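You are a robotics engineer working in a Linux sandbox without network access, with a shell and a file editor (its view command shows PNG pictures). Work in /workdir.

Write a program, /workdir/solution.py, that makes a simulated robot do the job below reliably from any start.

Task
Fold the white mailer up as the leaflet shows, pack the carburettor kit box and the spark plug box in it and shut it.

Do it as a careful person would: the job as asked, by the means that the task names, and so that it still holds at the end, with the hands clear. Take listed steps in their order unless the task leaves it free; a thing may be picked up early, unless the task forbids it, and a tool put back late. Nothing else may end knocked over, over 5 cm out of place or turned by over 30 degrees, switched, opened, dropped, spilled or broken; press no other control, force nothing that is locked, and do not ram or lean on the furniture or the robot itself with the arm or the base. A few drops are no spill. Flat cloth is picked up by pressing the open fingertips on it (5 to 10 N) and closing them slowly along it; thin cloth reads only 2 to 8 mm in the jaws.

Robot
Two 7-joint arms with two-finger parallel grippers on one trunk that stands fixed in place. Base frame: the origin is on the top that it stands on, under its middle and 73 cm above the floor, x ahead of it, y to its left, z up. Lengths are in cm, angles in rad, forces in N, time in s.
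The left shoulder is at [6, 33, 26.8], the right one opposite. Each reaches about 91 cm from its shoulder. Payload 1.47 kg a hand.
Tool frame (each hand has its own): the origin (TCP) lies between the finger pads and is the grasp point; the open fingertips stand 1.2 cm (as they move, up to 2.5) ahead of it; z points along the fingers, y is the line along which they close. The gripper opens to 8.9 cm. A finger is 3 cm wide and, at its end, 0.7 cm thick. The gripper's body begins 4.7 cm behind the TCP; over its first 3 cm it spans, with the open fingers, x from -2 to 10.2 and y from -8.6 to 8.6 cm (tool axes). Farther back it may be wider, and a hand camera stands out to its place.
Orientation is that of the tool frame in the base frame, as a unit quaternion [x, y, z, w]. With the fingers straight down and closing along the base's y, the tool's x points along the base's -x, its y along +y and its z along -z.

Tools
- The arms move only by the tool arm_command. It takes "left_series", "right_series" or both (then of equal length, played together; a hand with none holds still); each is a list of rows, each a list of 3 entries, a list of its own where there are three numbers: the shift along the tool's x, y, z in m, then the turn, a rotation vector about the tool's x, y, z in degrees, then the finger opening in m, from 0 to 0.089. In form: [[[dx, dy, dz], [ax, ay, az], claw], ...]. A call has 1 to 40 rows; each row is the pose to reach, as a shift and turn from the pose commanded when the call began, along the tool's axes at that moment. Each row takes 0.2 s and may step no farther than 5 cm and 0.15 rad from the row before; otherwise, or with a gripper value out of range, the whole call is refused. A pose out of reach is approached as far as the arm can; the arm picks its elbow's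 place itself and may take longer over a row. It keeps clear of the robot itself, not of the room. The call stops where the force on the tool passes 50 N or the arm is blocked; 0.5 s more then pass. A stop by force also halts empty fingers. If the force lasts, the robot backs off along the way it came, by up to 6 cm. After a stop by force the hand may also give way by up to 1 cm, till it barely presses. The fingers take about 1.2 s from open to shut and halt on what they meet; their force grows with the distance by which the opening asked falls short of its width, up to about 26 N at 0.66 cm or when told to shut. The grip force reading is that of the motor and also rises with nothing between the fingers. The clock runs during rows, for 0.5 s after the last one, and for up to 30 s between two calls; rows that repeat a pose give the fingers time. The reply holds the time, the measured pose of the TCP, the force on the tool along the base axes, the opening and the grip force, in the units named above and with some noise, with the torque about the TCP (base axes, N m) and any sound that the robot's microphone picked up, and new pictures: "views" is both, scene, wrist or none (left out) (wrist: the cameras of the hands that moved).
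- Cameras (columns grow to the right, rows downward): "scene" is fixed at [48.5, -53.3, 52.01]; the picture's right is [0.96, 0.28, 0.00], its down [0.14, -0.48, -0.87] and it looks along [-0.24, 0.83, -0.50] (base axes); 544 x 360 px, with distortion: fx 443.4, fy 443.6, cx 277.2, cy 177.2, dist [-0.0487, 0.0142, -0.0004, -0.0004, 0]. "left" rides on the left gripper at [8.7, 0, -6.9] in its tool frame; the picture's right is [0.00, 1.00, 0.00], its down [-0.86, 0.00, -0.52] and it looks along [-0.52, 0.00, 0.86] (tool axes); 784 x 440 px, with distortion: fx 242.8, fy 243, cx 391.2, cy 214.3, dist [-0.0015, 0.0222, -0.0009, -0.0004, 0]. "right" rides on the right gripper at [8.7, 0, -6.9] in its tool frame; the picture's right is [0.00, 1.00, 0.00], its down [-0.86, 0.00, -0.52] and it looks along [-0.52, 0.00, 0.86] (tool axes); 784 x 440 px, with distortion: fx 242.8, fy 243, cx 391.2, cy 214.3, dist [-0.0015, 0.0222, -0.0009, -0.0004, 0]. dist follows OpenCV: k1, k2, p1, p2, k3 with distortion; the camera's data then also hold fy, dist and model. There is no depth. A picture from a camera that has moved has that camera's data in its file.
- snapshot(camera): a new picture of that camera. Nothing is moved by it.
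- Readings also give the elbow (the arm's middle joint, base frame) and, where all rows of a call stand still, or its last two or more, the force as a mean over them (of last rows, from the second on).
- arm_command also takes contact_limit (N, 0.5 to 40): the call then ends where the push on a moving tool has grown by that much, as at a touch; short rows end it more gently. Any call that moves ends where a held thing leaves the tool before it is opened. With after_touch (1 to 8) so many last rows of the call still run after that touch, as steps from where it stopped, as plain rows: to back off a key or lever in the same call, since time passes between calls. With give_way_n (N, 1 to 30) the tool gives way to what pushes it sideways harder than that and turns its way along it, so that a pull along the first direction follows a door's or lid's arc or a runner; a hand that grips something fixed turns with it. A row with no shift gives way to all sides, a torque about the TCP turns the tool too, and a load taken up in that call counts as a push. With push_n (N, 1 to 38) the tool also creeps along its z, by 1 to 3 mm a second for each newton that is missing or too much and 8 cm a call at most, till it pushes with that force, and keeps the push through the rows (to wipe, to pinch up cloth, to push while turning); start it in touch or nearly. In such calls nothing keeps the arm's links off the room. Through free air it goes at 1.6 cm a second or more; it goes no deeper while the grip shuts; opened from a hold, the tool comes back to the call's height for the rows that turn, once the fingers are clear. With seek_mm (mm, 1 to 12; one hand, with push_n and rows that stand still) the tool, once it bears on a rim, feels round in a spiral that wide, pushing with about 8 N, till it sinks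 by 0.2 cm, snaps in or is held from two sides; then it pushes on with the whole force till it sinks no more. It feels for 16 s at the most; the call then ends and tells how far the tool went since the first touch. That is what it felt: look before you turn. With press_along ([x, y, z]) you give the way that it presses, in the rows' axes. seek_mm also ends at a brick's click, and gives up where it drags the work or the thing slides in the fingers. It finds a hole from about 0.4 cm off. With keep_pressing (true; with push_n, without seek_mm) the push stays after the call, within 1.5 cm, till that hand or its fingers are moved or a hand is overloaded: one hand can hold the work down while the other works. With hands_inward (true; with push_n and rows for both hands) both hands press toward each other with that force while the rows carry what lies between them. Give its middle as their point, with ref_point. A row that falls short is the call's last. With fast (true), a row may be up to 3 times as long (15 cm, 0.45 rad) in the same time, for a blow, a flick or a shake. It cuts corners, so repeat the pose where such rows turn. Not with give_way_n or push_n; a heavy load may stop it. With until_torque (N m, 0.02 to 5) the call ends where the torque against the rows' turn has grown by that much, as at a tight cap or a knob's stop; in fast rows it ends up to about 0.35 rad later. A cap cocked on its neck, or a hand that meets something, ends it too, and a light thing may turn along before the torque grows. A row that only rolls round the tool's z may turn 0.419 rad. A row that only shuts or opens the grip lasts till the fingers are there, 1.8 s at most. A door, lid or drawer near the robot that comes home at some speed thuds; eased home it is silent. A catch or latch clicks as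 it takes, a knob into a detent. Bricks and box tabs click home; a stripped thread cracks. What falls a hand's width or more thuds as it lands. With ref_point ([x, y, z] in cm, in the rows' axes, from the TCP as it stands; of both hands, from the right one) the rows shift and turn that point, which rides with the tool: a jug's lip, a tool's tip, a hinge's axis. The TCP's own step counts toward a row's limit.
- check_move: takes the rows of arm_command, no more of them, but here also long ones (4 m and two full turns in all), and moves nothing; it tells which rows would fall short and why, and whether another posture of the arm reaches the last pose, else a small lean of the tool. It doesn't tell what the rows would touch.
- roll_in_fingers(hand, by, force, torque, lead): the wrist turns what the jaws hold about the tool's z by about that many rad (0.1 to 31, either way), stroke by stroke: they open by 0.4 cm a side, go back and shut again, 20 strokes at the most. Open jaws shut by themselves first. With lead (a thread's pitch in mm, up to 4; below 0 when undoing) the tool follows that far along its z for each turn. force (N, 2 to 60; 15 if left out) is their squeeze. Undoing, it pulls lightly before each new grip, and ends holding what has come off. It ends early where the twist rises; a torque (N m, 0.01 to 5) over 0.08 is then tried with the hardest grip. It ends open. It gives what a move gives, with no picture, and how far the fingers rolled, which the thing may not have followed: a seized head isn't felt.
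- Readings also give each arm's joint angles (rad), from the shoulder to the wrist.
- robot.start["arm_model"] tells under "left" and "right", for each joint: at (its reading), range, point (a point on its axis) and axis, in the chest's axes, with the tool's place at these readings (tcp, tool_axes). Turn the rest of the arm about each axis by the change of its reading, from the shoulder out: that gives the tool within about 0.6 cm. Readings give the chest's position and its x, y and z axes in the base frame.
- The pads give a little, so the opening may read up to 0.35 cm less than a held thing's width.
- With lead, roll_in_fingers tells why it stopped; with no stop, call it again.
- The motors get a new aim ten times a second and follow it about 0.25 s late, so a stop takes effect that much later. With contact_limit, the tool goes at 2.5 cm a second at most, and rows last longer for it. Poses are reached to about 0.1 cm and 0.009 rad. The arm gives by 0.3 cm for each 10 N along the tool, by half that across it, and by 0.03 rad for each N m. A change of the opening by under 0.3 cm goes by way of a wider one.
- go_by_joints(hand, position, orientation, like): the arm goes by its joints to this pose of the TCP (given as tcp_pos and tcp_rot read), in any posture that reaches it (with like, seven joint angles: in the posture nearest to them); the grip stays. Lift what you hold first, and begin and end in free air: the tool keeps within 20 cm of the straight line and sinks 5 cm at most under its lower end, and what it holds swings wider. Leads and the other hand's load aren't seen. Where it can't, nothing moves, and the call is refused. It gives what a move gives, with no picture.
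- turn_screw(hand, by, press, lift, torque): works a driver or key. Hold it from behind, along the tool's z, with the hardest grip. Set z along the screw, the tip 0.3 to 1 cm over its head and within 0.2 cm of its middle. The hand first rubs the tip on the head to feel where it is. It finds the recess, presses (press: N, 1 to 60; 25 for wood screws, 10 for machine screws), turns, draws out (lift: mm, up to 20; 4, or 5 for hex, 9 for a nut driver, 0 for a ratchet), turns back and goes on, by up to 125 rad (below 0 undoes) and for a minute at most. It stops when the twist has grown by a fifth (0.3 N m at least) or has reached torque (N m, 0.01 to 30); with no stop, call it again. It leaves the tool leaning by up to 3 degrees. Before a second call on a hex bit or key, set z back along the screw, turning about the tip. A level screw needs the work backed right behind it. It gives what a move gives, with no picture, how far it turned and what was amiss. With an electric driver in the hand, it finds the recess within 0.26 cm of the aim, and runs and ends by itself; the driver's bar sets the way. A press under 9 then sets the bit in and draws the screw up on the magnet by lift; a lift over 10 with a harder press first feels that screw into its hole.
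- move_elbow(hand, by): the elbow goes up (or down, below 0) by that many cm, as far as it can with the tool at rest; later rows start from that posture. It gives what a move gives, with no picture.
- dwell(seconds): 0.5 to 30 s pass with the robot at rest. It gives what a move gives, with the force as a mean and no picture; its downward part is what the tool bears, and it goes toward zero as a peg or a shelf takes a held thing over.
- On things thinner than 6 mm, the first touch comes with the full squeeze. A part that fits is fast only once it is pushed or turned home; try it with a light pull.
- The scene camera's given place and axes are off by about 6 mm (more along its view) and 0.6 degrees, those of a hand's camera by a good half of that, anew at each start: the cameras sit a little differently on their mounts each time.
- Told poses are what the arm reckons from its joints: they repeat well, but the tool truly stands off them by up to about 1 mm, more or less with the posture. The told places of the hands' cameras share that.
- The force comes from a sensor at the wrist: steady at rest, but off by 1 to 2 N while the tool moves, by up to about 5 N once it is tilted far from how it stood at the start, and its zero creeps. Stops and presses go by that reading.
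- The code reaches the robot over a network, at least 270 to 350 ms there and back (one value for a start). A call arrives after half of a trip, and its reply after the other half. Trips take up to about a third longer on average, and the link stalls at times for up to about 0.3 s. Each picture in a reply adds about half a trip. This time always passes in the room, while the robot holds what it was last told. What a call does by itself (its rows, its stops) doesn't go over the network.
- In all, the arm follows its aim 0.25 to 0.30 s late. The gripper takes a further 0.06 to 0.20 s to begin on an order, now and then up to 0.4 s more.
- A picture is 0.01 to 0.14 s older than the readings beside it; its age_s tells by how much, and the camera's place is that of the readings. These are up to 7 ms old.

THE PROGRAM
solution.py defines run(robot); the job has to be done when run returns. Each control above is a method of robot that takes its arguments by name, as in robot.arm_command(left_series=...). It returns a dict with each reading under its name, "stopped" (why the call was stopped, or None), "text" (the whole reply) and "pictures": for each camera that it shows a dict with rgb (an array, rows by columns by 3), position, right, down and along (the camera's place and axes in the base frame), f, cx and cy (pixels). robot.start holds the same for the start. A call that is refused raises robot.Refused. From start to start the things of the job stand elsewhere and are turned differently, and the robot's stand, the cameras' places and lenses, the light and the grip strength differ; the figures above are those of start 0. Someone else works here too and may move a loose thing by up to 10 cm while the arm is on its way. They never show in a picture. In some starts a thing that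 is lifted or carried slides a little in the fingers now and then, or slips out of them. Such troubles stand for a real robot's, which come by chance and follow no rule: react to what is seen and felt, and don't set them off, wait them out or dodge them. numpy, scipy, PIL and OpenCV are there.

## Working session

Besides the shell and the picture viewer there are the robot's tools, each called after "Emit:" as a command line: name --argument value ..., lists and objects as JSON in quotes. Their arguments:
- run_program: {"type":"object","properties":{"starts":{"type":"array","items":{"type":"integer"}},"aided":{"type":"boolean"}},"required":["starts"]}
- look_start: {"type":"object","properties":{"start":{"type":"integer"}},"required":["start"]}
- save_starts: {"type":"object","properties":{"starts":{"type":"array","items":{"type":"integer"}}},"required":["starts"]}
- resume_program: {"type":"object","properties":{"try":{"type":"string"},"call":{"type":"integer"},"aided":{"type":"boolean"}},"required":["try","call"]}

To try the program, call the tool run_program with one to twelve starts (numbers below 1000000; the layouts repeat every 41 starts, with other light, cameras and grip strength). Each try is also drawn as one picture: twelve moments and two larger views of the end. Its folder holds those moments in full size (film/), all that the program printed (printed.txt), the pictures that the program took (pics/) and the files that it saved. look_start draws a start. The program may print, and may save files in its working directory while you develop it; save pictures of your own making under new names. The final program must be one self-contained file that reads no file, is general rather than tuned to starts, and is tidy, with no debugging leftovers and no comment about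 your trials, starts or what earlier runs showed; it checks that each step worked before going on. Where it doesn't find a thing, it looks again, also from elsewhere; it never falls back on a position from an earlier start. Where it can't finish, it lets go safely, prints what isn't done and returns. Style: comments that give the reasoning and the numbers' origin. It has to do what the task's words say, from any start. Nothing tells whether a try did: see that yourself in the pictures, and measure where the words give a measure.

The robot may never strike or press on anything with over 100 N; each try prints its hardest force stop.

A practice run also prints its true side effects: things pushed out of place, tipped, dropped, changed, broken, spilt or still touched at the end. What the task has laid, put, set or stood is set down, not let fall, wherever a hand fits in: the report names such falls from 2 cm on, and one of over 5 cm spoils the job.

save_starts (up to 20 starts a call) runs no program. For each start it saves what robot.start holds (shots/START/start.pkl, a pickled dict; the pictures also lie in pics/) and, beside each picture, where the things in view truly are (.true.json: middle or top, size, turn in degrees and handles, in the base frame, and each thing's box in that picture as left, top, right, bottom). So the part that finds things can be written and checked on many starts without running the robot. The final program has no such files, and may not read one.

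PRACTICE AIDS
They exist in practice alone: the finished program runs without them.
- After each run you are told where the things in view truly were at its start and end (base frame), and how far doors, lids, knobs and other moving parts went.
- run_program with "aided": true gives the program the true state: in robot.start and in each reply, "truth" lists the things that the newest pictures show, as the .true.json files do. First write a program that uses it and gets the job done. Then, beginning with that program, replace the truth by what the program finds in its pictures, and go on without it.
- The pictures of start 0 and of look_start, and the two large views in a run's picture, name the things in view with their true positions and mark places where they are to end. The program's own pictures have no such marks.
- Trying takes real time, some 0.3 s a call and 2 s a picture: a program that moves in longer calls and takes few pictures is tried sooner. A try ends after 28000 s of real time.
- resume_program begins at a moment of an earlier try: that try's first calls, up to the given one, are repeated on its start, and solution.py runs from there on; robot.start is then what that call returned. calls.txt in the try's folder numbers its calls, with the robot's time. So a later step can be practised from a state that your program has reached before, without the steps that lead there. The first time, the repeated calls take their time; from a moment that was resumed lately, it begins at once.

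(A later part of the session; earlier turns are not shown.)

Emit:
run_program --starts '[43,36]' --aided true

```text
start 43: the program ran to its end; ended at 86 s after 32 calls; force stops 0; side effects: none; picture: runs/079_start43/film.png
truly, at the start (base frame, cm): white mailer middle [26.8, 2.5, 0.2], turned 100.0 degrees; carburettor kit box middle [21.4, 33.0, 0.9], turned -119.0 degrees; white mailer inside top [26.4, 2.4, 0.3], turned 100.0 degrees; spark plug box middle [29.9, -39.1, 1.1], turned 143.0 degrees; white mailer left inner wall middle [30.3, -16.6, 0.2], turned to -0.0 degrees (shut 90.0, open 0.0); white mailer right front ear middle [32.8, 15.0, 0.2], turned to -0.0 degrees (shut 90.0, open 0.0); white mailer left front ear middle [36.9, -7.1, 0.2], turned to -0.0 degrees (shut 90.0, open 0.0); white mailer left wall top middle [29.7, -13.2, 0.2], turned to -0.0 degrees (shut 90.0, open 0.0); white mailer front wall middle [34.9, 4.0, 0.2], turned to 0.0 degrees (shut 90.0, open 0.0); white mailer right outer wall middle [24.5, 14.8, 0.2], turned to -0.0 degrees (shut 90.0, open 0.0); white mailer left outer wall middle [29.1, -9.8, 0.2], turned to -0.0 degrees (shut 90.0, open 0.0); white mailer right wall top middle [23.9, 18.2, 0.2], turned to -0.0 degrees (shut 90.0, open 0.0); white mailer right inner wall middle [23.3, 21.5, 0.2], turned to -0.0 degrees (shut 90.0, open 0.0); white mailer right back ear middle [16.8, 12.1, 0.2], turned to 0.0 degrees (shut 90.0, open 0.0); white mailer back wall middle [18.6, 1.0, 0.2], turned to -0.0 degrees (shut 90.0, open 0.0); white mailer left back ear middle [20.8, -10.1, 0.2], turned to 0.0 degrees (shut 90.0, open 0.0)
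truly, at the end (base frame, cm): white mailer middle [26.8, 2.5, 0.2], turned 100.0 degrees; carburettor kit box middle [26.1, 38.0, 0.9], turned 179.0 degrees; white mailer inside top [26.4, 2.4, 0.3], turned 100.0 degrees; spark plug box middle [29.9, -39.1, 1.1], turned 143.0 degrees; white mailer right inner wall middle [23.3, 21.5, 0.2], turned to -0.0 degrees (shut 90.0, open 0.0); white mailer right wall top middle [23.9, 18.2, 0.2], turned to -0.0 degrees (shut 90.0, open 0.0); white mailer left inner wall middle [30.3, -16.6, 0.2], turned to -0.0 degrees (shut 90.0, open 0.0); white mailer right front ear middle [32.8, 15.0, 0.2], turned to -0.0 degrees (shut 90.0, open 0.0); white mailer right outer wall middle [24.5, 14.8, 0.2], turned to -0.0 degrees (shut 90.0, open 0.0); white mailer left wall top middle [29.7, -13.2, 0.2], turned to -0.0 degrees (shut 90.0, open 0.0); white mailer left outer wall middle [29.1, -9.8, 0.2], turned to -0.0 degrees (shut 90.0, open 0.0); white mailer right back ear middle [16.8, 12.1, 0.2], turned to 0.0 degrees (shut 90.0, open 0.0); white mailer left back ear middle [20.8, -10.1, 0.2], turned to 0.0 degrees (shut 90.0, open 0.0); white mailer left front ear middle [36.9, -7.1, 0.2], turned to -0.0 degrees (shut 90.0, open 0.0); white mailer left lid wing middle [12.6, -10.8, 0.2], turned to 0.0 degrees (shut 90.0, open 0.0); white mailer front wall middle [34.9, 4.0, 0.2], turned to 0.0 degrees (shut 90.0, open 0.0)
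truly, parts that move: white mailer left inner wall turns from 90 (shut) to 0 (open) degrees: -0 at the start, -0 to -0 on the way, -0 at the end; white mailer right front ear turns from 90 (shut) to 0 (open) degrees: -0 at the start, -0 to -0 on the way, -0 at the end; white mailer left front ear turns from 90 (shut) to 0 (open) degrees: -0 at the start, -0 to -0 on the way, -0 at the end; white mailer left wall top turns from 90 (shut) to 0 (open) degrees: -0 at the start, -0 to -0 on the way, -0 at the end; white mailer front wall turns from 90 (shut) to 0 (open) degrees: 0 at the start, 0 to 0 on the way, 0 at the end; white mailer right outer wall turns from 90 (shut) to 0 (open) degrees: -0 at the start, -0 to -0 on the way, -0 at the end; white mailer left outer wall turns from 90 (shut) to 0 (open) degrees: -0 at the start, -0 to -0 on the way, -0 at the end; white mailer right wall top turns from 90 (shut) to 0 (open) degrees: -0 at the start, -0 to -0 on the way, -0 at the end
stopped for test

start 36: the program ran to its end; ended at 117 s after 46 calls; force stops 0; side effects: none; picture: runs/079_start36/film.png
truly, at the start (base frame, cm): white mailer middle [29.7, 3.6, 0.2], turned 105.0 degrees; carburettor kit box middle [13.6, 23.1, 0.9], turned 115.0 degrees; white mailer inside top [29.3, 3.5, 0.3], turned 105.0 degrees; spark plug box middle [16.3, -26.2, 1.1], turned -64.0 degrees; white mailer right front ear middle [34.8, 16.6, 0.2], turned to -0.0 degrees (shut 90.0, open 0.0); white mailer front wall middle [37.7, 5.7, 0.2], turned to 0.0 degrees (shut 90.0, open 0.0); white mailer right outer wall middle [26.5, 15.7, 0.2], turned to -0.0 degrees (shut 90.0, open 0.0); white mailer left front ear middle [40.5, -5.2, 0.2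], turned to -0.0 degrees (shut 90.0, open 0.0); white mailer left wall top middle [33.8, -11.9, 0.2], turned to -0.0 degrees (shut 90.0, open 0.0); white mailer left outer wall middle [32.9, -8.5, 0.2], turned to -0.0 degrees (shut 90.0, open 0.0); white mailer right wall top middle [25.7, 19.1, 0.2], turned to -0.0 degrees (shut 90.0, open 0.0); white mailer left inner wall middle [34.7, -15.1, 0.2], turned to -0.0 degrees (shut 90.0, open 0.0); white mailer right inner wall middle [24.8, 22.3, 0.2], turned to -0.0 degrees (shut 90.0, open 0.0); white mailer left back ear middle [24.7, -9.4, 0.2], turned to 0.0 degrees (shut 90.0, open 0.0); white mailer right back ear middle [19.0, 12.4, 0.2], turned to 0.0 degrees (shut 90.0, open 0.0); white mailer back wall middle [21.7, 1.5, 0.2], turned to -0.0 degrees (shut 90.0, open 0.0)
truly, at the end (base frame, cm): white mailer middle [29.7, 3.6, 0.2], turned 105.0 degrees; carburettor kit box middle [13.6, 23.1, 0.9], turned 115.0 degrees; white mailer inside top [29.3, 3.5, 0.3], turned 105.0 degrees; spark plug box middle [16.2, -26.5, 1.1], turned -64.0 degrees; white mailer right inner wall middle [24.8, 22.3, 0.2], turned to -0.0 degrees (shut 90.0, open 0.0); white mailer right wall top middle [25.7, 19.1, 0.2], turned to -0.0 degrees (shut 90.0, open 0.0); white mailer right front ear middle [34.8, 16.6, 0.2], turned to -0.0 degrees (shut 90.0, open 0.0); white mailer right outer wall middle [26.5, 15.7, 0.2], turned to -0.0 degrees (shut 90.0, open 0.0); white mailer left inner wall middle [34.7, -15.1, 0.2], turned to -0.0 degrees (shut 90.0, open 0.0); white mailer left wall top middle [33.8, -11.9, 0.2], turned to -0.0 degrees (shut 90.0, open 0.0); white mailer right back ear middle [19.0, 12.4, 0.2], turned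 to 0.0 degrees (shut 90.0, open 0.0); white mailer left back ear middle [24.7, -9.4, 0.2], turned to 0.0 degrees (shut 90.0, open 0.0); white mailer left outer wall middle [32.9, -8.5, 0.2], turned to -0.0 degrees (shut 90.0, open 0.0); white mailer left lid wing middle [16.5, -10.7, 0.2], turned to 0.0 degrees (shut 90.0, open 0.0); white mailer front wall middle [37.7, 5.7, 0.2], turned to 0.0 degrees (shut 90.0, open 0.0); white mailer right lid wing middle [11.2, 9.6, 0.2], turned to 0.0 degrees (shut 90.0, open 0.0)
truly, parts that move: white mailer right front ear turns from 90 (shut) to 0 (open) degrees: -0 at the start, -0 to -0 on the way, -0 at the end; white mailer front wall turns from 90 (shut) to 0 (open) degrees: 0 at the start, 0 to 0 on the way, 0 at the end; white mailer right outer wall turns from 90 (shut) to 0 (open) degrees: -0 at the start, -0 to -0 on the way, -0 at the end; white mailer left front ear turns from 90 (shut) to 0 (open) degrees: -0 at the start, -0 to -0 on the way, -0 at the end; white mailer left wall top turns from 90 (shut) to 0 (open) degrees: -0 at the start, -0 to -0 on the way, -0 at the end; white mailer left outer wall turns from 90 (shut) to 0 (open) degrees: -0 at the start, -0 to -0 on the way, -0 at the end; white mailer right wall top turns from 90 (shut) to 0 (open) degrees: -0 at the start, -0 to -0 on the way, -0 at the end; white mailer left inner wall turns from 90 (shut) to 0 (open) degrees: -0 at the start, -0 to -0 on the way, -0 at the end
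draw carburettor kit box [13.5 23.2] 26 true [13.6, 23.1, 0.9] call 20
  -> [13.5 23.2] 26 [13.6, 23.1, 0.9]
draw spark plug box [ 16.3 -26.1] 29 true [16.3, -26.2, 1.1] call 32
  -> [ 16.2 -26.3] 28 [16.2, -26.5, 1.1]
stopped for test
```

```bash
cd /workdir; ls; ls src dev | head -100; wc -l src/*; cat src/z_run.py
```

```text
dev
pics
runs
shots
solution.py
src
start0
dev:
base.py
c1.py
c2.py
c3.py
dbg.py
dbg2.py
dbg3.py
dbg4.py
dbg5.py
dry.py
e1.py
e10.py
e11.py
e12.py
e13.py
e14.py
e2.py
e3.py
e4.py
e5.py
e6.py
e7.py
e71.py
e75.py
e76.py
e77.py
e8.py
e9.py
ed.py
elb.py
exp1.py
final.py
geo.py
h.py
inject.py
inject_old.py
lay.png
lay.py
lf.py
m.png
m.py
m64.png
m65.png
m79.png
m_054.py
mk.py
mk.sh
mont.py
o0.txt
o1.txt
o2.txt
o3.txt
o4.txt
o5.txt
o6.txt
opt.py
opt2.py
packed.png
packed.py
plan41.py
pr.sh
src_061
src_063
src_065
src_070
src_075
src_076
src_077
src_078
srch.py
st.py
t1.py
t10.py
t11.py
t12.py
t2.py
t3.py
t4.py
t5.py
t6.py
t7.py
t8.py
t9.py
tools.py
v.png
vt.py
x.py
x1.py

src:
a_head.py
b_arms.py
c_card.py
d_eyes.py
f_job.py
z_run.py
  159 src/a_head.py
  216 src/b_arms.py
  204 src/c_card.py
  183 src/d_eyes.py
  945 src/f_job.py
   35 src/z_run.py
 1742 total


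# Each stage can begin with the hands free.  After a mishap the mailer is measured anew, with
# the folds that may have changed, and the stage is begun again.
STAGES = [('find the mailer and the two boxes', Job.survey, None),
          ('raise the front and back walls', Job.raise_walls, ['front', 'back']),
          ('fold the ears and the first side wall', Job.first_side, ['front', 'back']),
          ('fold the second side wall', Job.second_side, ['front', 'back']),
          ('pack the two boxes', Job.pack, []),
          ('bend the tuck', Job.crease_tuck, ['lid', 'tuck']),
          ('shut the lid with its wings and tuck inside', Job.shut_lid, ['lid', 'tuck', ('wing', 1), ('wing', -1)])]
TRIES = 7


def attempt(job, stage, loose):
    for number in range(TRIES):
        try:
            if number and loose is not None:
                job.look(LEFT, RIGHT, loose=loose, thorough=True)
            stage(job)
            return True
        except (Failed, job.arms.robot.Refused) as trouble:
            print(f'Trouble: {trouble}.')
            with suppress(Failed, job.arms.robot.Refused):
                job.withdraw()
    return False


def run(robot):
    job = Job(robot)
    for number, (_, stage, loose) in enumerate(STAGES):
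        if not attempt(job, stage, loose):
            print('Not done:', '; '.join(name for name, _, _ in STAGES[number:]) + '.')
            return
    print('The mailer is folded, packed and shut.')
```

```bash
cd /workdir; cat runs/079_start36/log.txt | tail -80; cat runs/079_start36/printed.txt | tail -40
```

```text
== survey 0 0.0
1 3.8 home:832 survey:838 l[29.98, 35.96, 24.02] F[0.2, -0.1, 0.0] w8.88 q4=2.683 q7=-0.12 el[-12.0, 31.0, 50.0] []
2 4.8 home:832 survey:838 l[29.98, 35.98, 24.0] F[0.2, -0.2, 0.1] w8.88 q4=2.683 q7=-0.122 el[-12.0, 31.0, 50.0] []
3 8.5 home:832 survey:838 r[29.99, -36.0, 24.0] F[0.0, 0.1, 0.3] w8.88 q4=2.683 q7=-0.127 el[-12.0, -30.0, 50.0] []
4 9.5 home:832 survey:838 r[30.01, -35.98, 24.02] F[0.0, -0.1, -0.1] w8.88 q4=2.681 q7=-0.129 el[-12.0, -30.0, 50.0] []
7 13.0 survey:844 attempt:1727 l[29.96, 13.91, 12.99] F[0.3, -0.1, -0.2] w8.88 q4=2.74 q7=0.421 el[-4.0, 32.0, 55.0] []
9 17.1 survey:844 attempt:1727 l[27.0, 10.04, 20.01] F[0.4, -0.1, -0.3] w8.88 q4=2.812 q7=-1.108 el[-6.0, 43.0, 52.0] []
11 21.4 survey:844 attempt:1727 l[32.04, 8.01, 14.02] F[0.4, 0.0, -0.1] w8.88 q4=2.169 q7=-2.73 el[12.0, 27.0, 55.0] []
13 25.9 home:832 survey:846 l[30.01, 36.02, 23.98] F[0.1, -0.1, -0.2] w8.88 q4=2.684 q7=-0.122 el[-12.0, 31.0, 50.0] []
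14 29.1 survey:844 attempt:1727 r[29.97, 4.01, 12.98] F[0.2, -0.3, 0.2] w8.88 q4=2.297 q7=1.054 el[11.0, -29.0, 56.0] []
16 33.4 survey:844 attempt:1727 r[26.98, 7.99, 19.97] F[0.0, 0.0, 0.2] w8.88 q4=2.409 q7=-0.899 el[3.0, -31.0, 56.0] []
18 37.5 survey:844 attempt:1727 r[32.02, 9.98, 13.97] F[0.2, -0.1, 0.4] w8.88 q4=1.696 q7=-2.281 el[22.0, -23.0, 50.0] []
20 41.4 home:832 survey:846 r[29.94, -36.05, 23.97] F[0.2, 0.3, 0.1] w8.88 q4=2.684 q7=-0.117 el[-13.0, -31.0, 50.0] []
20 survey sup 0.84 at [29.7, 3.6] 105 err u0.07 v0.07 y-0.2
== raise_walls 20 41.4
21 65.3 approach:893 draw_out:1015 l[19.58, 15.19, 16.71] F[0.6, -0.3, 0.2] w8.88 q4=2.409 q7=-0.063 el[6.0, 32.0, 57.0] []
22 67.5 approach:893 draw_out:1015 l[19.6, 15.22, 16.71] F[0.5, -0.3, 0.1] w0.0 q4=2.41 q7=-0.065 el[6.0, 32.0, 57.0] []
23 69.1 press:1172 draw_out:1016 l[16.99, 19.66, 7.61] F[0.6, -0.3, 0.1] w0.0 q4=2.677 q7=-0.054 el[7.0, 31.0, 57.0] []
24 71.3 press:1173 draw_out:1016 l[16.97, 19.69, 5.34] F[0.4, -0.3, 0.1] w0.0 q4=2.69 q7=-0.047 el[9.0, 29.0, 56.0] []
25 73.3 press:1176 draw_out:1016 l[17.01, 19.62, 4.46] F[0.6, -0.6, 2.1] w0.0 q4=2.69 q7=-0.042 el[9.0, 28.0, 56.0] []
26 74.8 press:1176 draw_out:1016 l[17.03, 19.59, 4.43] F[0.5, -0.7, 3.2] w0.0 q4=2.688 q7=-0.042 el[9.0, 28.0, 56.0] []
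27 81.2 draw_out:1018 ddraw:1830 l[25.44, 16.63, 16.42] F[0.7, -0.3, 0.2] w0.0 q4=2.33 q7=-0.166 el[8.0, 30.0, 56.0] []
28 83.3 home:832 draw_out:1019 l[29.94, 36.0, 24.04] F[0.4, -0.3, -0.1] w0.0 q4=2.684 q7=-0.119 el[-12.0, 31.0, 50.0] []
29 85.6 home:832 draw_out:1019 l[29.97, 35.96, 24.02] F[0.5, -0.3, -0.1] w8.88 q4=2.684 q7=-0.119 el[-13.0, 31.0, 50.0] []
30 86.6 seek_carton:878 ddraw:1831 l[29.97, 35.96, 24.02] F[0.4, -0.3, -0.1] w8.88 q4=2.684 q7=-0.119 el[-13.0, 31.0, 50.0] []
32 88.5 home:832 seek_carton:880 l[29.97, 35.96, 24.02] F[0.5, -0.3, -0.2] w8.88 q4=2.684 q7=-0.119 el[-13.0, 31.0, 50.0] []
33 92.2 approach:893 draw_out:1015 r[18.31, -17.29, 17.1] F[0.3, 0.0, 0.0] w8.88 q4=2.482 q7=-0.068 el[5.0, -34.0, 57.0] []
34 94.5 approach:893 draw_out:1015 r[18.34, -17.31, 17.1] F[0.3, -0.1, 0.1] w0.0 q4=2.484 q7=-0.068 el[5.0, -34.0, 57.0] []
35 96.1 press:1172 draw_out:1016 r[15.77, -21.79, 7.93] F[0.2, -0.1, 0.1] w0.0 q4=2.756 q7=-0.061 el[6.0, -33.0, 57.0] []
36 98.3 press:1173 draw_out:1016 r[15.8, -21.79, 5.63] F[0.3, -0.1, 0.2] w0.0 q4=2.768 q7=-0.054 el[7.0, -31.0, 56.0] []
37 100.3 press:1176 draw_out:1016 r[15.83, -21.74, 4.85] F[-0.1, -0.5, 6.3] w0.0 q4=2.766 q7=-0.051 el[8.0, -30.0, 56.0] []
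38 106.8 draw_out:1018 ddraw:1830 r[24.35, -18.94, 16.72] F[0.1, -0.1, 0.0] w0.0 q4=2.407 q7=-0.178 el[7.0, -32.0, 56.0] []
39 108.9 home:832 draw_out:1019 r[29.98, -36.03, 23.98] F[0.2, -0.1, 0.1] w0.0 q4=2.684 q7=-0.113 el[-12.0, -31.0, 50.0] []
40 111.1 home:832 draw_out:1019 r[30.0, -36.0, 23.99] F[0.1, -0.1, 0.3] w8.88 q4=2.683 q7=-0.113 el[-12.0, -31.0, 50.0] []
41 112.1 seek_carton:878 ddraw:1831 l[29.97, 35.96, 24.02] F[0.3, -0.3, -0.1] w8.88 q4=2.684 q7=-0.119 el[-13.0, 31.0, 50.0] []
43 113.7 home:832 seek_carton:880 l[29.97, 35.96, 24.02] F[0.2, -0.3, -0.1] w8.88 q4=2.684 q7=-0.119 el[-13.0, 31.0, 50.0] []
44 114.7 seek_carton:878 ddraw:1831 r[30.0, -36.0, 23.99] F[0.1, -0.1, 0.4] w8.88 q4=2.683 q7=-0.113 el[-12.0, -31.0, 50.0] []
46 117.0 home:832 seek_carton:880 r[30.0, -36.0, 23.99] F[0.2, 0.2, 0.2] w8.88 q4=2.683 q7=-0.113 el[-12.0, -31.0, 50.0] []
draw carburettor kit box [13.5 23.2] 26 true [13.6, 23.1, 0.9] call 20
  -> [13.5 23.2] 26 [13.6, 23.1, 0.9]
draw spark plug box [ 16.3 -26.1] 29 true [16.3, -26.2, 1.1] call 32
  -> [ 16.2 -26.3] 28 [16.2, -26.5, 1.1]
stopped for test
```

```bash
cd /workdir; cat src/a_head.py src/b_arms.py
```

```text
"""Fold a roll-end mailer, pack two small boxes in it and shut it.

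Lengths are in cm, angles in degrees and forces in N unless a name says otherwise.
Places on the mailer are given in its own frame: the origin lies under the middle of its
floor, u points to the front wall, v along that wall and z up.  The left hand works on the
+v side and the right hand on the -v side; `side` is +1 or -1 accordingly.
"""
import itertools
import re
from collections import namedtuple
from contextlib import suppress

import cv2
import numpy as np
from scipy.ndimage import map_coordinates
from scipy.spatial.transform import Rotation

LEFT, RIGHT = 'left', 'right'
HAND = {1: LEFT, -1: RIGHT}
SIDE = {LEFT: 1, RIGHT: -1}
X, Y, Z = np.eye(3)


class Failed(Exception):
    """A step did not work."""


def need(ok, why):
    if not ok:
        raise Failed(why)


# ---------------------------------------------------------------- geometry

Pose = namedtuple('Pose', 'p R claw')       # TCP, tool axes, finger opening; None keeps the last
WAIT = Pose(None, None, None)


def claw(opening):
    return Pose(None, None, opening)


def sin(angle):
    return np.sin(np.radians(angle))


def cos(angle):
    return np.cos(np.radians(angle))


def wrap(angle):
    return (angle + 180) % 360 - 180


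def unit(v):
    return np.asarray(v, float) / np.linalg.norm(v)


def units(rows):
    return rows / (np.linalg.norm(rows, axis=-1, keepdims=True) + 1e-9)


def dots(first, second):
    return (first * second).sum(-1)


def rot(axis, angle):
    return Rotation.from_rotvec(unit(axis) * np.radians(angle)).as_matrix()


def slope(angle):
    """The direction that rises by this angle from +u toward +z."""
    return np.array([cos(angle), 0, sin(angle)])


def steps(start, end, most):
    """Even steps of at most this size, without the start."""
    return np.linspace(start, end, int(np.ceil(abs(end - start) / most)) + 1)[1:]


def sided(side, u, v, z):
    return np.array([u, side * v, z], float)


def tool(camera, lean=0, toward=0):
    """Tool axes: fingers down, the camera on the side `camera`, the wrist leaning `toward`."""
    x = np.array([cos(camera), sin(camera), 0])
    return rot([-sin(toward), cos(toward), 0], lean) @ np.column_stack([x, np.cross(-Z, x), -Z])


def tip_ahead(opening):
    """How far the fingertips stand ahead of the TCP: they swing on 5.5 cm links, from the
    stated 1.2 cm when open to 2.5 cm."""
    return np.sqrt(5.5 ** 2 - (opening / 2 - 0.9) ** 2) - 3.0


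def tip_reach(axes, direction):
    """How far the corner of the shut fingertips (3 x 1.3 cm) stands out in a direction."""
    return 1.5 * abs(direction @ axes[:, 0]) + 0.65 * abs(direction @ axes[:, 1])


def backed(pose, distance):
    return pose._replace(p=pose.p - distance * pose.R[:, 2])


def raised(pose, height):
    return pose._replace(p=pose.p + height * Z)


class Frame:
    """A thing's place on the bench; yaw is the direction of its v axis."""

    def __init__(self, x, y, yaw):
        self.o = np.array([x, y, 0.0])
        self.yaw = yaw
        self.R = rot(Z, yaw - 90)

    def world(self, points):
        return self.o + np.asarray(points, float) @ self.R.T

    def local(self, points):
        return (np.asarray(points, float) - self.o) @ self.R

    def pose(self, tips, axes, width=0, opening=None):
        """The pose with the middle of the fingertips, `width` apart, at `tips`.  `opening` is
        what the fingers are told, where that differs from the width because they grip."""
        axes = self.R @ axes
        return Pose(self.world(tips) - axes[:, 2] * tip_ahead(width), axes,
                    width if opening is None else opening)

    def carried(self, pose, to):
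        """Where a pose goes when it rides along with this frame to another."""
        return Pose(to.world(self.local(pose.p)), to.R @ self.R.T @ pose.R, pose.claw)

    def swung(self, pose, pivot, axis, angle):
        """A pose turned about a line of this frame."""
        turn, pivot = rot(self.R @ axis, angle), self.world(pivot)
        return Pose(pivot + turn @ (pose.p - pivot), turn @ pose.R, pose.claw)

    def way_to(self, goal, *later):
        turn = wrap(goal.yaw - self.yaw)
        count = int(max(abs(turn) / 5, np.linalg.norm(goal.o - self.o) / 2)) + 1
        way = [Frame(*(self.o + (goal.o - self.o) * f)[:2], self.yaw + turn * f) for f in np.linspace(0, 1, count + 1)[1:]]
        return way + goal.way_to(*later) if later else way

    def near(self, other, distance, angle):
        return np.linalg.norm(self.o - other.o) < distance and abs(wrap(self.yaw - other.yaw)) < angle


def segment_gaps(a, b, c, d):
    """Distances between the segments a-b and c-d; the arrays broadcast."""
    e, f, w = b - a, d - c, a - c
    ee, ff, ef, ew, fw = dots(e, e) + 1e-9, dots(f, f) + 1e-9, dots(e, f), dots(e, w), dots(f, w)
    s = np.clip((ef * fw - ew * ff) / (ee * ff - ef * ef + 1e-9), 0, 1)
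    t = np.clip((ef * s + fw) / ff, 0, 1)
    s = np.clip((ef * t - ew) / ee, 0, 1)
    return np.linalg.norm(w + s[..., None] * e - t[..., None] * f, axis=-1)


# ---------------------------------------------------------------- the arms

# The robot's body as capsules (end, end, radius), sized from the pictures: the pole between
# the arms with its foot and bracket, and the column under each shoulder.
POLE = [((0, 0, 0), (0, 0, 90), 1.8), ((0, 0, 0), (0, 0, 4), 4.5), ((-7, 0, 11), (5, 0, 11), 2.8)]
COLUMN = {hand: [((6, 33 * side, 0), (6, 33 * side, 27), 5.0), ((6, 33 * side, -4), (6, 33 * side, -3), 7.0)]
          for hand, side in SIDE.items()}


def hand_capsules(pose, with_camera=True):
    tip, half = tip_ahead(pose.claw), pose.claw / 2
    parts = [((0, -2.5, -7.4), (0, 2.5, -7.4), 3.1), ((0, 0, -11), (0, 0, -25), 4.8)]
    if with_camera:
        parts.append(((9.1, 0, -8.1), (6, 0, -10), 2.0))
    for s in (1, -1):
        knuckle = (0, s * (4.6 + 0.76 * half), -4.3 - 0.12 * half ** 2)
        parts += [((x, s * (half + 0.4), tip - 0.5), (x, s * (half + 0.7), tip - 4.5), 0.9) for x in (-0.8, 0.8)]
        parts += [((0, s * (half + 1), tip - 4.5), knuckle, 1.2), (knuckle, (0, s * 4, -8.5), 1.2)]
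    return [(pose.p + pose.R @ a, pose.p + pose.R @ b, r) for a, b, r in parts]


def capsule_gaps(first, second):
    a, b, r = (np.array(column, float) for column in zip(*first))
    c, d, s = (np.array(column, float) for column in zip(*second))
    return segment_gaps(a[:, None], b[:, None], c, d) - r[:, None] - s


class ArmModel:
    """The kinematics that the robot tells, to choose postures and to judge reach."""

    def __init__(self, hand, told, chest):
        self.hand, self.told, self.chest = hand, told, np.array(chest, float)
        self.limits = np.array(told['range'])
        self.wall = -np.inf         # the y of a wall that may stand on the right

    def forward(self, angles):
        """The tool's place and axes, and a point and the direction of each joint's axis."""
        turn, shift, points, axes = np.eye(3), self.chest, [], []
        for axis, point, change in zip(self.told['axis'], self.told['point'], np.asarray(angles) - self.told['at']):
            points.append(turn @ point + shift)
            axes.append(turn @ unit(axis))
            step = rot(axis, np.degrees(change))
            turn, shift = turn @ step, turn @ (point - step @ point) + shift
        return (turn @ self.told['tcp'] + shift, turn @ np.transpose(self.told['tool_axes']),
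                np.array(points), np.array(axes))

    def posture(self, pose, start=None):
        """Joint angles (rad) for a pose, with the elbow up; None where they are not found.
        From the angles `start` the wrist turns on the short way, even past its end."""
        q = start
        if start is None:
            way = pose.p - self.chest - self.told['point'][0]
            q = np.array([np.arctan2(way[1], way[0]) * self.told['axis'][0][2], -0.2, 0, 2.0, 0, 1.3, 0])
            q[6] = max(np.linspace(-3, 3, 13), key=lambda a: np.trace(self.forward([*q[:6], a])[1].T @ pose.R))
        for count in range(60):
            p, R, points, axes = self.forward(q)
            miss = np.r_[(pose.p - p) / 30, Rotation.from_matrix(pose.R @ R.T).as_rotvec()]
            if count > 15 and np.linalg.norm(miss) < 0.003:
                return q if start is not None else np.r_[q[:6], np.radians(wrap(np.degrees(q[6])))]
            jacobian = np.vstack([np.cross(axes, p - points).T / 30, axes.T])
            inverse = jacobian.T @ np.linalg.inv(jacobian @ jacobian.T + 1e-3 * np.eye(6))
            untwist = -q * [0, 0, 0.3, 0, 0.1, 0, 0]
            housing = points[3] - 7.5 * axes[3]
            untwist[:3] += 0.003 * max(0, self.wall + 16 - housing[1]) * np.cross(axes[:3], housing - points[:3])[:, 1]
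            step = inverse @ miss + (np.eye(7) - inverse @ jacobian) @ untwist
            q = q + step * min(1, 0.3 / (np.abs(step).max() + 1e-9))
        return None

    def capsules(self, angles):
        p, R, points, _ = self.forward(angles)
        return [(points[1], points[2], 6.0), (points[3], points[4], 5.5), (points[4], p - 24 * R[:, 2], 5.0)]

    def wall_gap(self, angles):
        """The elbow's housing stands out 13 cm to the right."""
        p, _, points, axes = self.forward(angles)
        return min((points[3] - 7.5 * axes[3])[1] - 5.5, p[1] - 11, points[4][1] - 8) - self.wall

    def ease(self, *poses):
        """The margin with which a run of poses is reached, below 0 where it is not: the least
        of the joints' distances from their ends (rad) and the gaps to the body (10 cm as 1).
        The robot keeps its links some 2 cm off its body, and its hands 3 cm off the columns."""
        other, margins, q = COLUMN[HAND[-SIDE[self.hand]]], [], None
        for pose in poses:
            q = self.posture(pose, q)
            if q is None:
                return -1.0
            margins += [(q - self.limits[:, 0]).min(), (self.limits[:, 1] - q).min(), (self.wall_gap(q) - 1) / 10,
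                        (capsule_gaps(self.capsules(q), POLE + other).min() - 2) / 10,
                        capsule_gaps(hand_capsules(pose), POLE).min() / 10,
                        (capsule_gaps(hand_capsules(pose), other + COLUMN[self.hand]).min() - 3) / 10]
        return min(margins)


class Arms:
    """Moves the hands along poses in the base frame."""

    def __init__(self, robot):
        self.robot = robot
        self.reading = robot.start
        self.heard = ''
        self.model = {hand: ArmModel(hand, robot.start['arm_model'][hand], robot.start['chest position'])
                      for hand in SIDE}
        self.aim = {hand: self.pose(hand) for hand in SIDE}
        # Each hand waits high above its own side of the bench.
        self.home = {hand: Pose(np.array([30.0, 36 * side, 24]), tool(0), None) for hand, side in SIDE.items()}
        self.gate = {}

    def mind_wall(self, y):
        """With its hand held farther out, the right elbow does not swing back toward a wall.
        The gate keeps the hand's way to and from there short of the leaflet."""
        self.model[RIGHT].wall = y
        self.home[RIGHT] = Pose(np.array([50.0, -29, 25]), tool(0), None)
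        self.gate[RIGHT] = Pose(np.array([43.0, -14, 27]), tool(0), None)

    def pose(self, hand):
        return Pose(np.array(self.reading[hand + '_tcp_pos'], float),
                    Rotation.from_quat(self.reading[hand + '_tcp_rot']).as_matrix(), self.opening(hand))

    def opening(self, hand):
        return min(8.9, self.reading[hand + '_opening'])

    def force(self, hand):
        return np.array(self.reading[hand + '_contact_force'], float)

    def capsules(self, looking=None):
        """The whole robot as it stands, less the camera that is looking."""
        parts = list(POLE)
        for hand in SIDE:
            parts += COLUMN[hand] + self.model[hand].capsules(self.reading[hand + '_joint angles'])
            parts += hand_capsules(self.pose(hand), hand != looking)
        return parts

    def gap_between(self, poses):
        """The room between each arm's links and the other arm and hand, with the hands at these poses."""
        postures = {hand: self.model[hand].posture(pose) for hand, pose in poses.items()}
        if any(q is None for q in postures.values()):
            return -10
        (links, hand), (other_links, other_hand) = ((self.model[name].capsules(postures[name]), hand_capsules(pose))
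                                                    for name, pose in poses.items())
        return min(capsule_gaps(links, other_links + other_hand).min(), capsule_gaps(hand, other_links).min())

    def go(self, hand, *poses, step=4.0, **options):
        """Go through the poses, in rows of at most `step` cm.  False if a contact_limit ended it."""
        return self.together({hand: poses}, step, **options)

    def together(self, ways, step=4.0, **options):
        paths = {hand: self.cut(self.aim[hand], poses, step) for hand, poses in ways.items()}
        length = max(map(len, paths.values()))
        paths = {hand: path + path[-1:] * (length - len(path)) for hand, path in paths.items()}
        holding = [hand for hand, path in paths.items() if self.aim[hand].claw == path[-1].claw == 0 and self.opening(hand) > 0.15]
        for first in range(0, length, 40):
            self.reading = self.robot.arm_command(**options, **{
                hand + '_series': self.rows(hand, path[first:first + 40]) for hand, path in paths.items()})
            self.heard += self.reading['text']
            stopped, arrived = self.reading['stopped'], not self.reading['stopped']
            for hand, path in paths.items():
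                self.aim[hand] = aim = path[first:first + 40][-1]
                short = f'{hand} hand out of reach' in self.reading['text'] and np.linalg.norm(self.pose(hand).p - aim.p)
                if stopped or short > 0.2:
                    self.aim[hand] = self.pose(hand)._replace(claw=aim.claw)
                arrived &= short < 1
            if stopped and 'held thing left' in stopped:
                # A flap that slides off a pushing finger gives this stop too; then go on.
                need(all(self.opening(hand) > 0.1 for hand in holding), 'what was held slipped out of the fingers')
                row = first + int(re.search(r'row (\d+)', stopped).group(1))
                return self.together({hand: path[min(row, length) - 1:] for hand, path in paths.items()}, step, **options)
            if stopped and 'as was asked' in stopped:
                return False
            need(arrived, stopped or 'a hand cannot reach its place')
        return True

    def dwell(self, seconds):
        self.reading = self.robot.dwell(seconds=seconds)

    @staticmethod
    def cut(start, poses, step):
        path = []
        for pose in poses:
            pose = Pose(*(old if new is None else new for old, new in zip(start, pose)))
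            turn = Rotation.from_matrix(start.R.T @ pose.R).as_rotvec()
            count = int(np.ceil(max(np.linalg.norm(pose.p - start.p) / step, np.linalg.norm(turn) / 0.13, 1)))
            path += [Pose(start.p + (pose.p - start.p) * f, start.R @ Rotation.from_rotvec(turn * f).as_matrix(), pose.claw)
                     for f in np.linspace(0, 1, count + 1)[1:]]
            start = pose
        return path

    def rows(self, hand, path):
        p, R, _ = self.aim[hand]
        return [[(R.T @ (pose.p - p) / 100).tolist(), Rotation.from_matrix(R.T @ pose.R).as_rotvec(degrees=True).tolist(),
                 float(np.clip(pose.claw / 100, 0, 0.089))] for pose in path]

    def travel(self, hand, pose):
        """Go through free air by the joints.  That also undoes the twist which the elbow and
        the wrist gather over many rows.  Where the robot finds no way, go by the waiting place."""
        gate = self.gate.get(hand)
        if gate and (pose.p[1] - gate.p[1]) * (self.aim[hand].p[1] - gate.p[1]) < 0:
            self.by_joints(hand, gate)
        if not self.by_joints(hand, pose):
            need(self.by_joints(hand, self.home[hand]) and self.by_joints(hand, pose),
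                 f'the {hand} hand cannot go to {np.round(pose.p)}')
        if pose.claw not in (None, self.aim[hand].claw):
            self.go(hand, claw(pose.claw))

    def by_joints(self, hand, pose):
        q = self.model[hand].posture(pose)
        try:
            self.reading = self.robot.go_by_joints(hand=hand, position=pose.p.tolist(), like=None if q is None else q.tolist(),
                                                   orientation=Rotation.from_matrix(pose.R).as_quat().tolist())
        except self.robot.Refused:
            return False
        stopped = self.reading['stopped']
        self.aim[hand] = (self.pose(hand) if stopped else pose)._replace(claw=self.aim[hand].claw)
        need(not stopped, f'the {hand} hand met something on its way')
        return True
```

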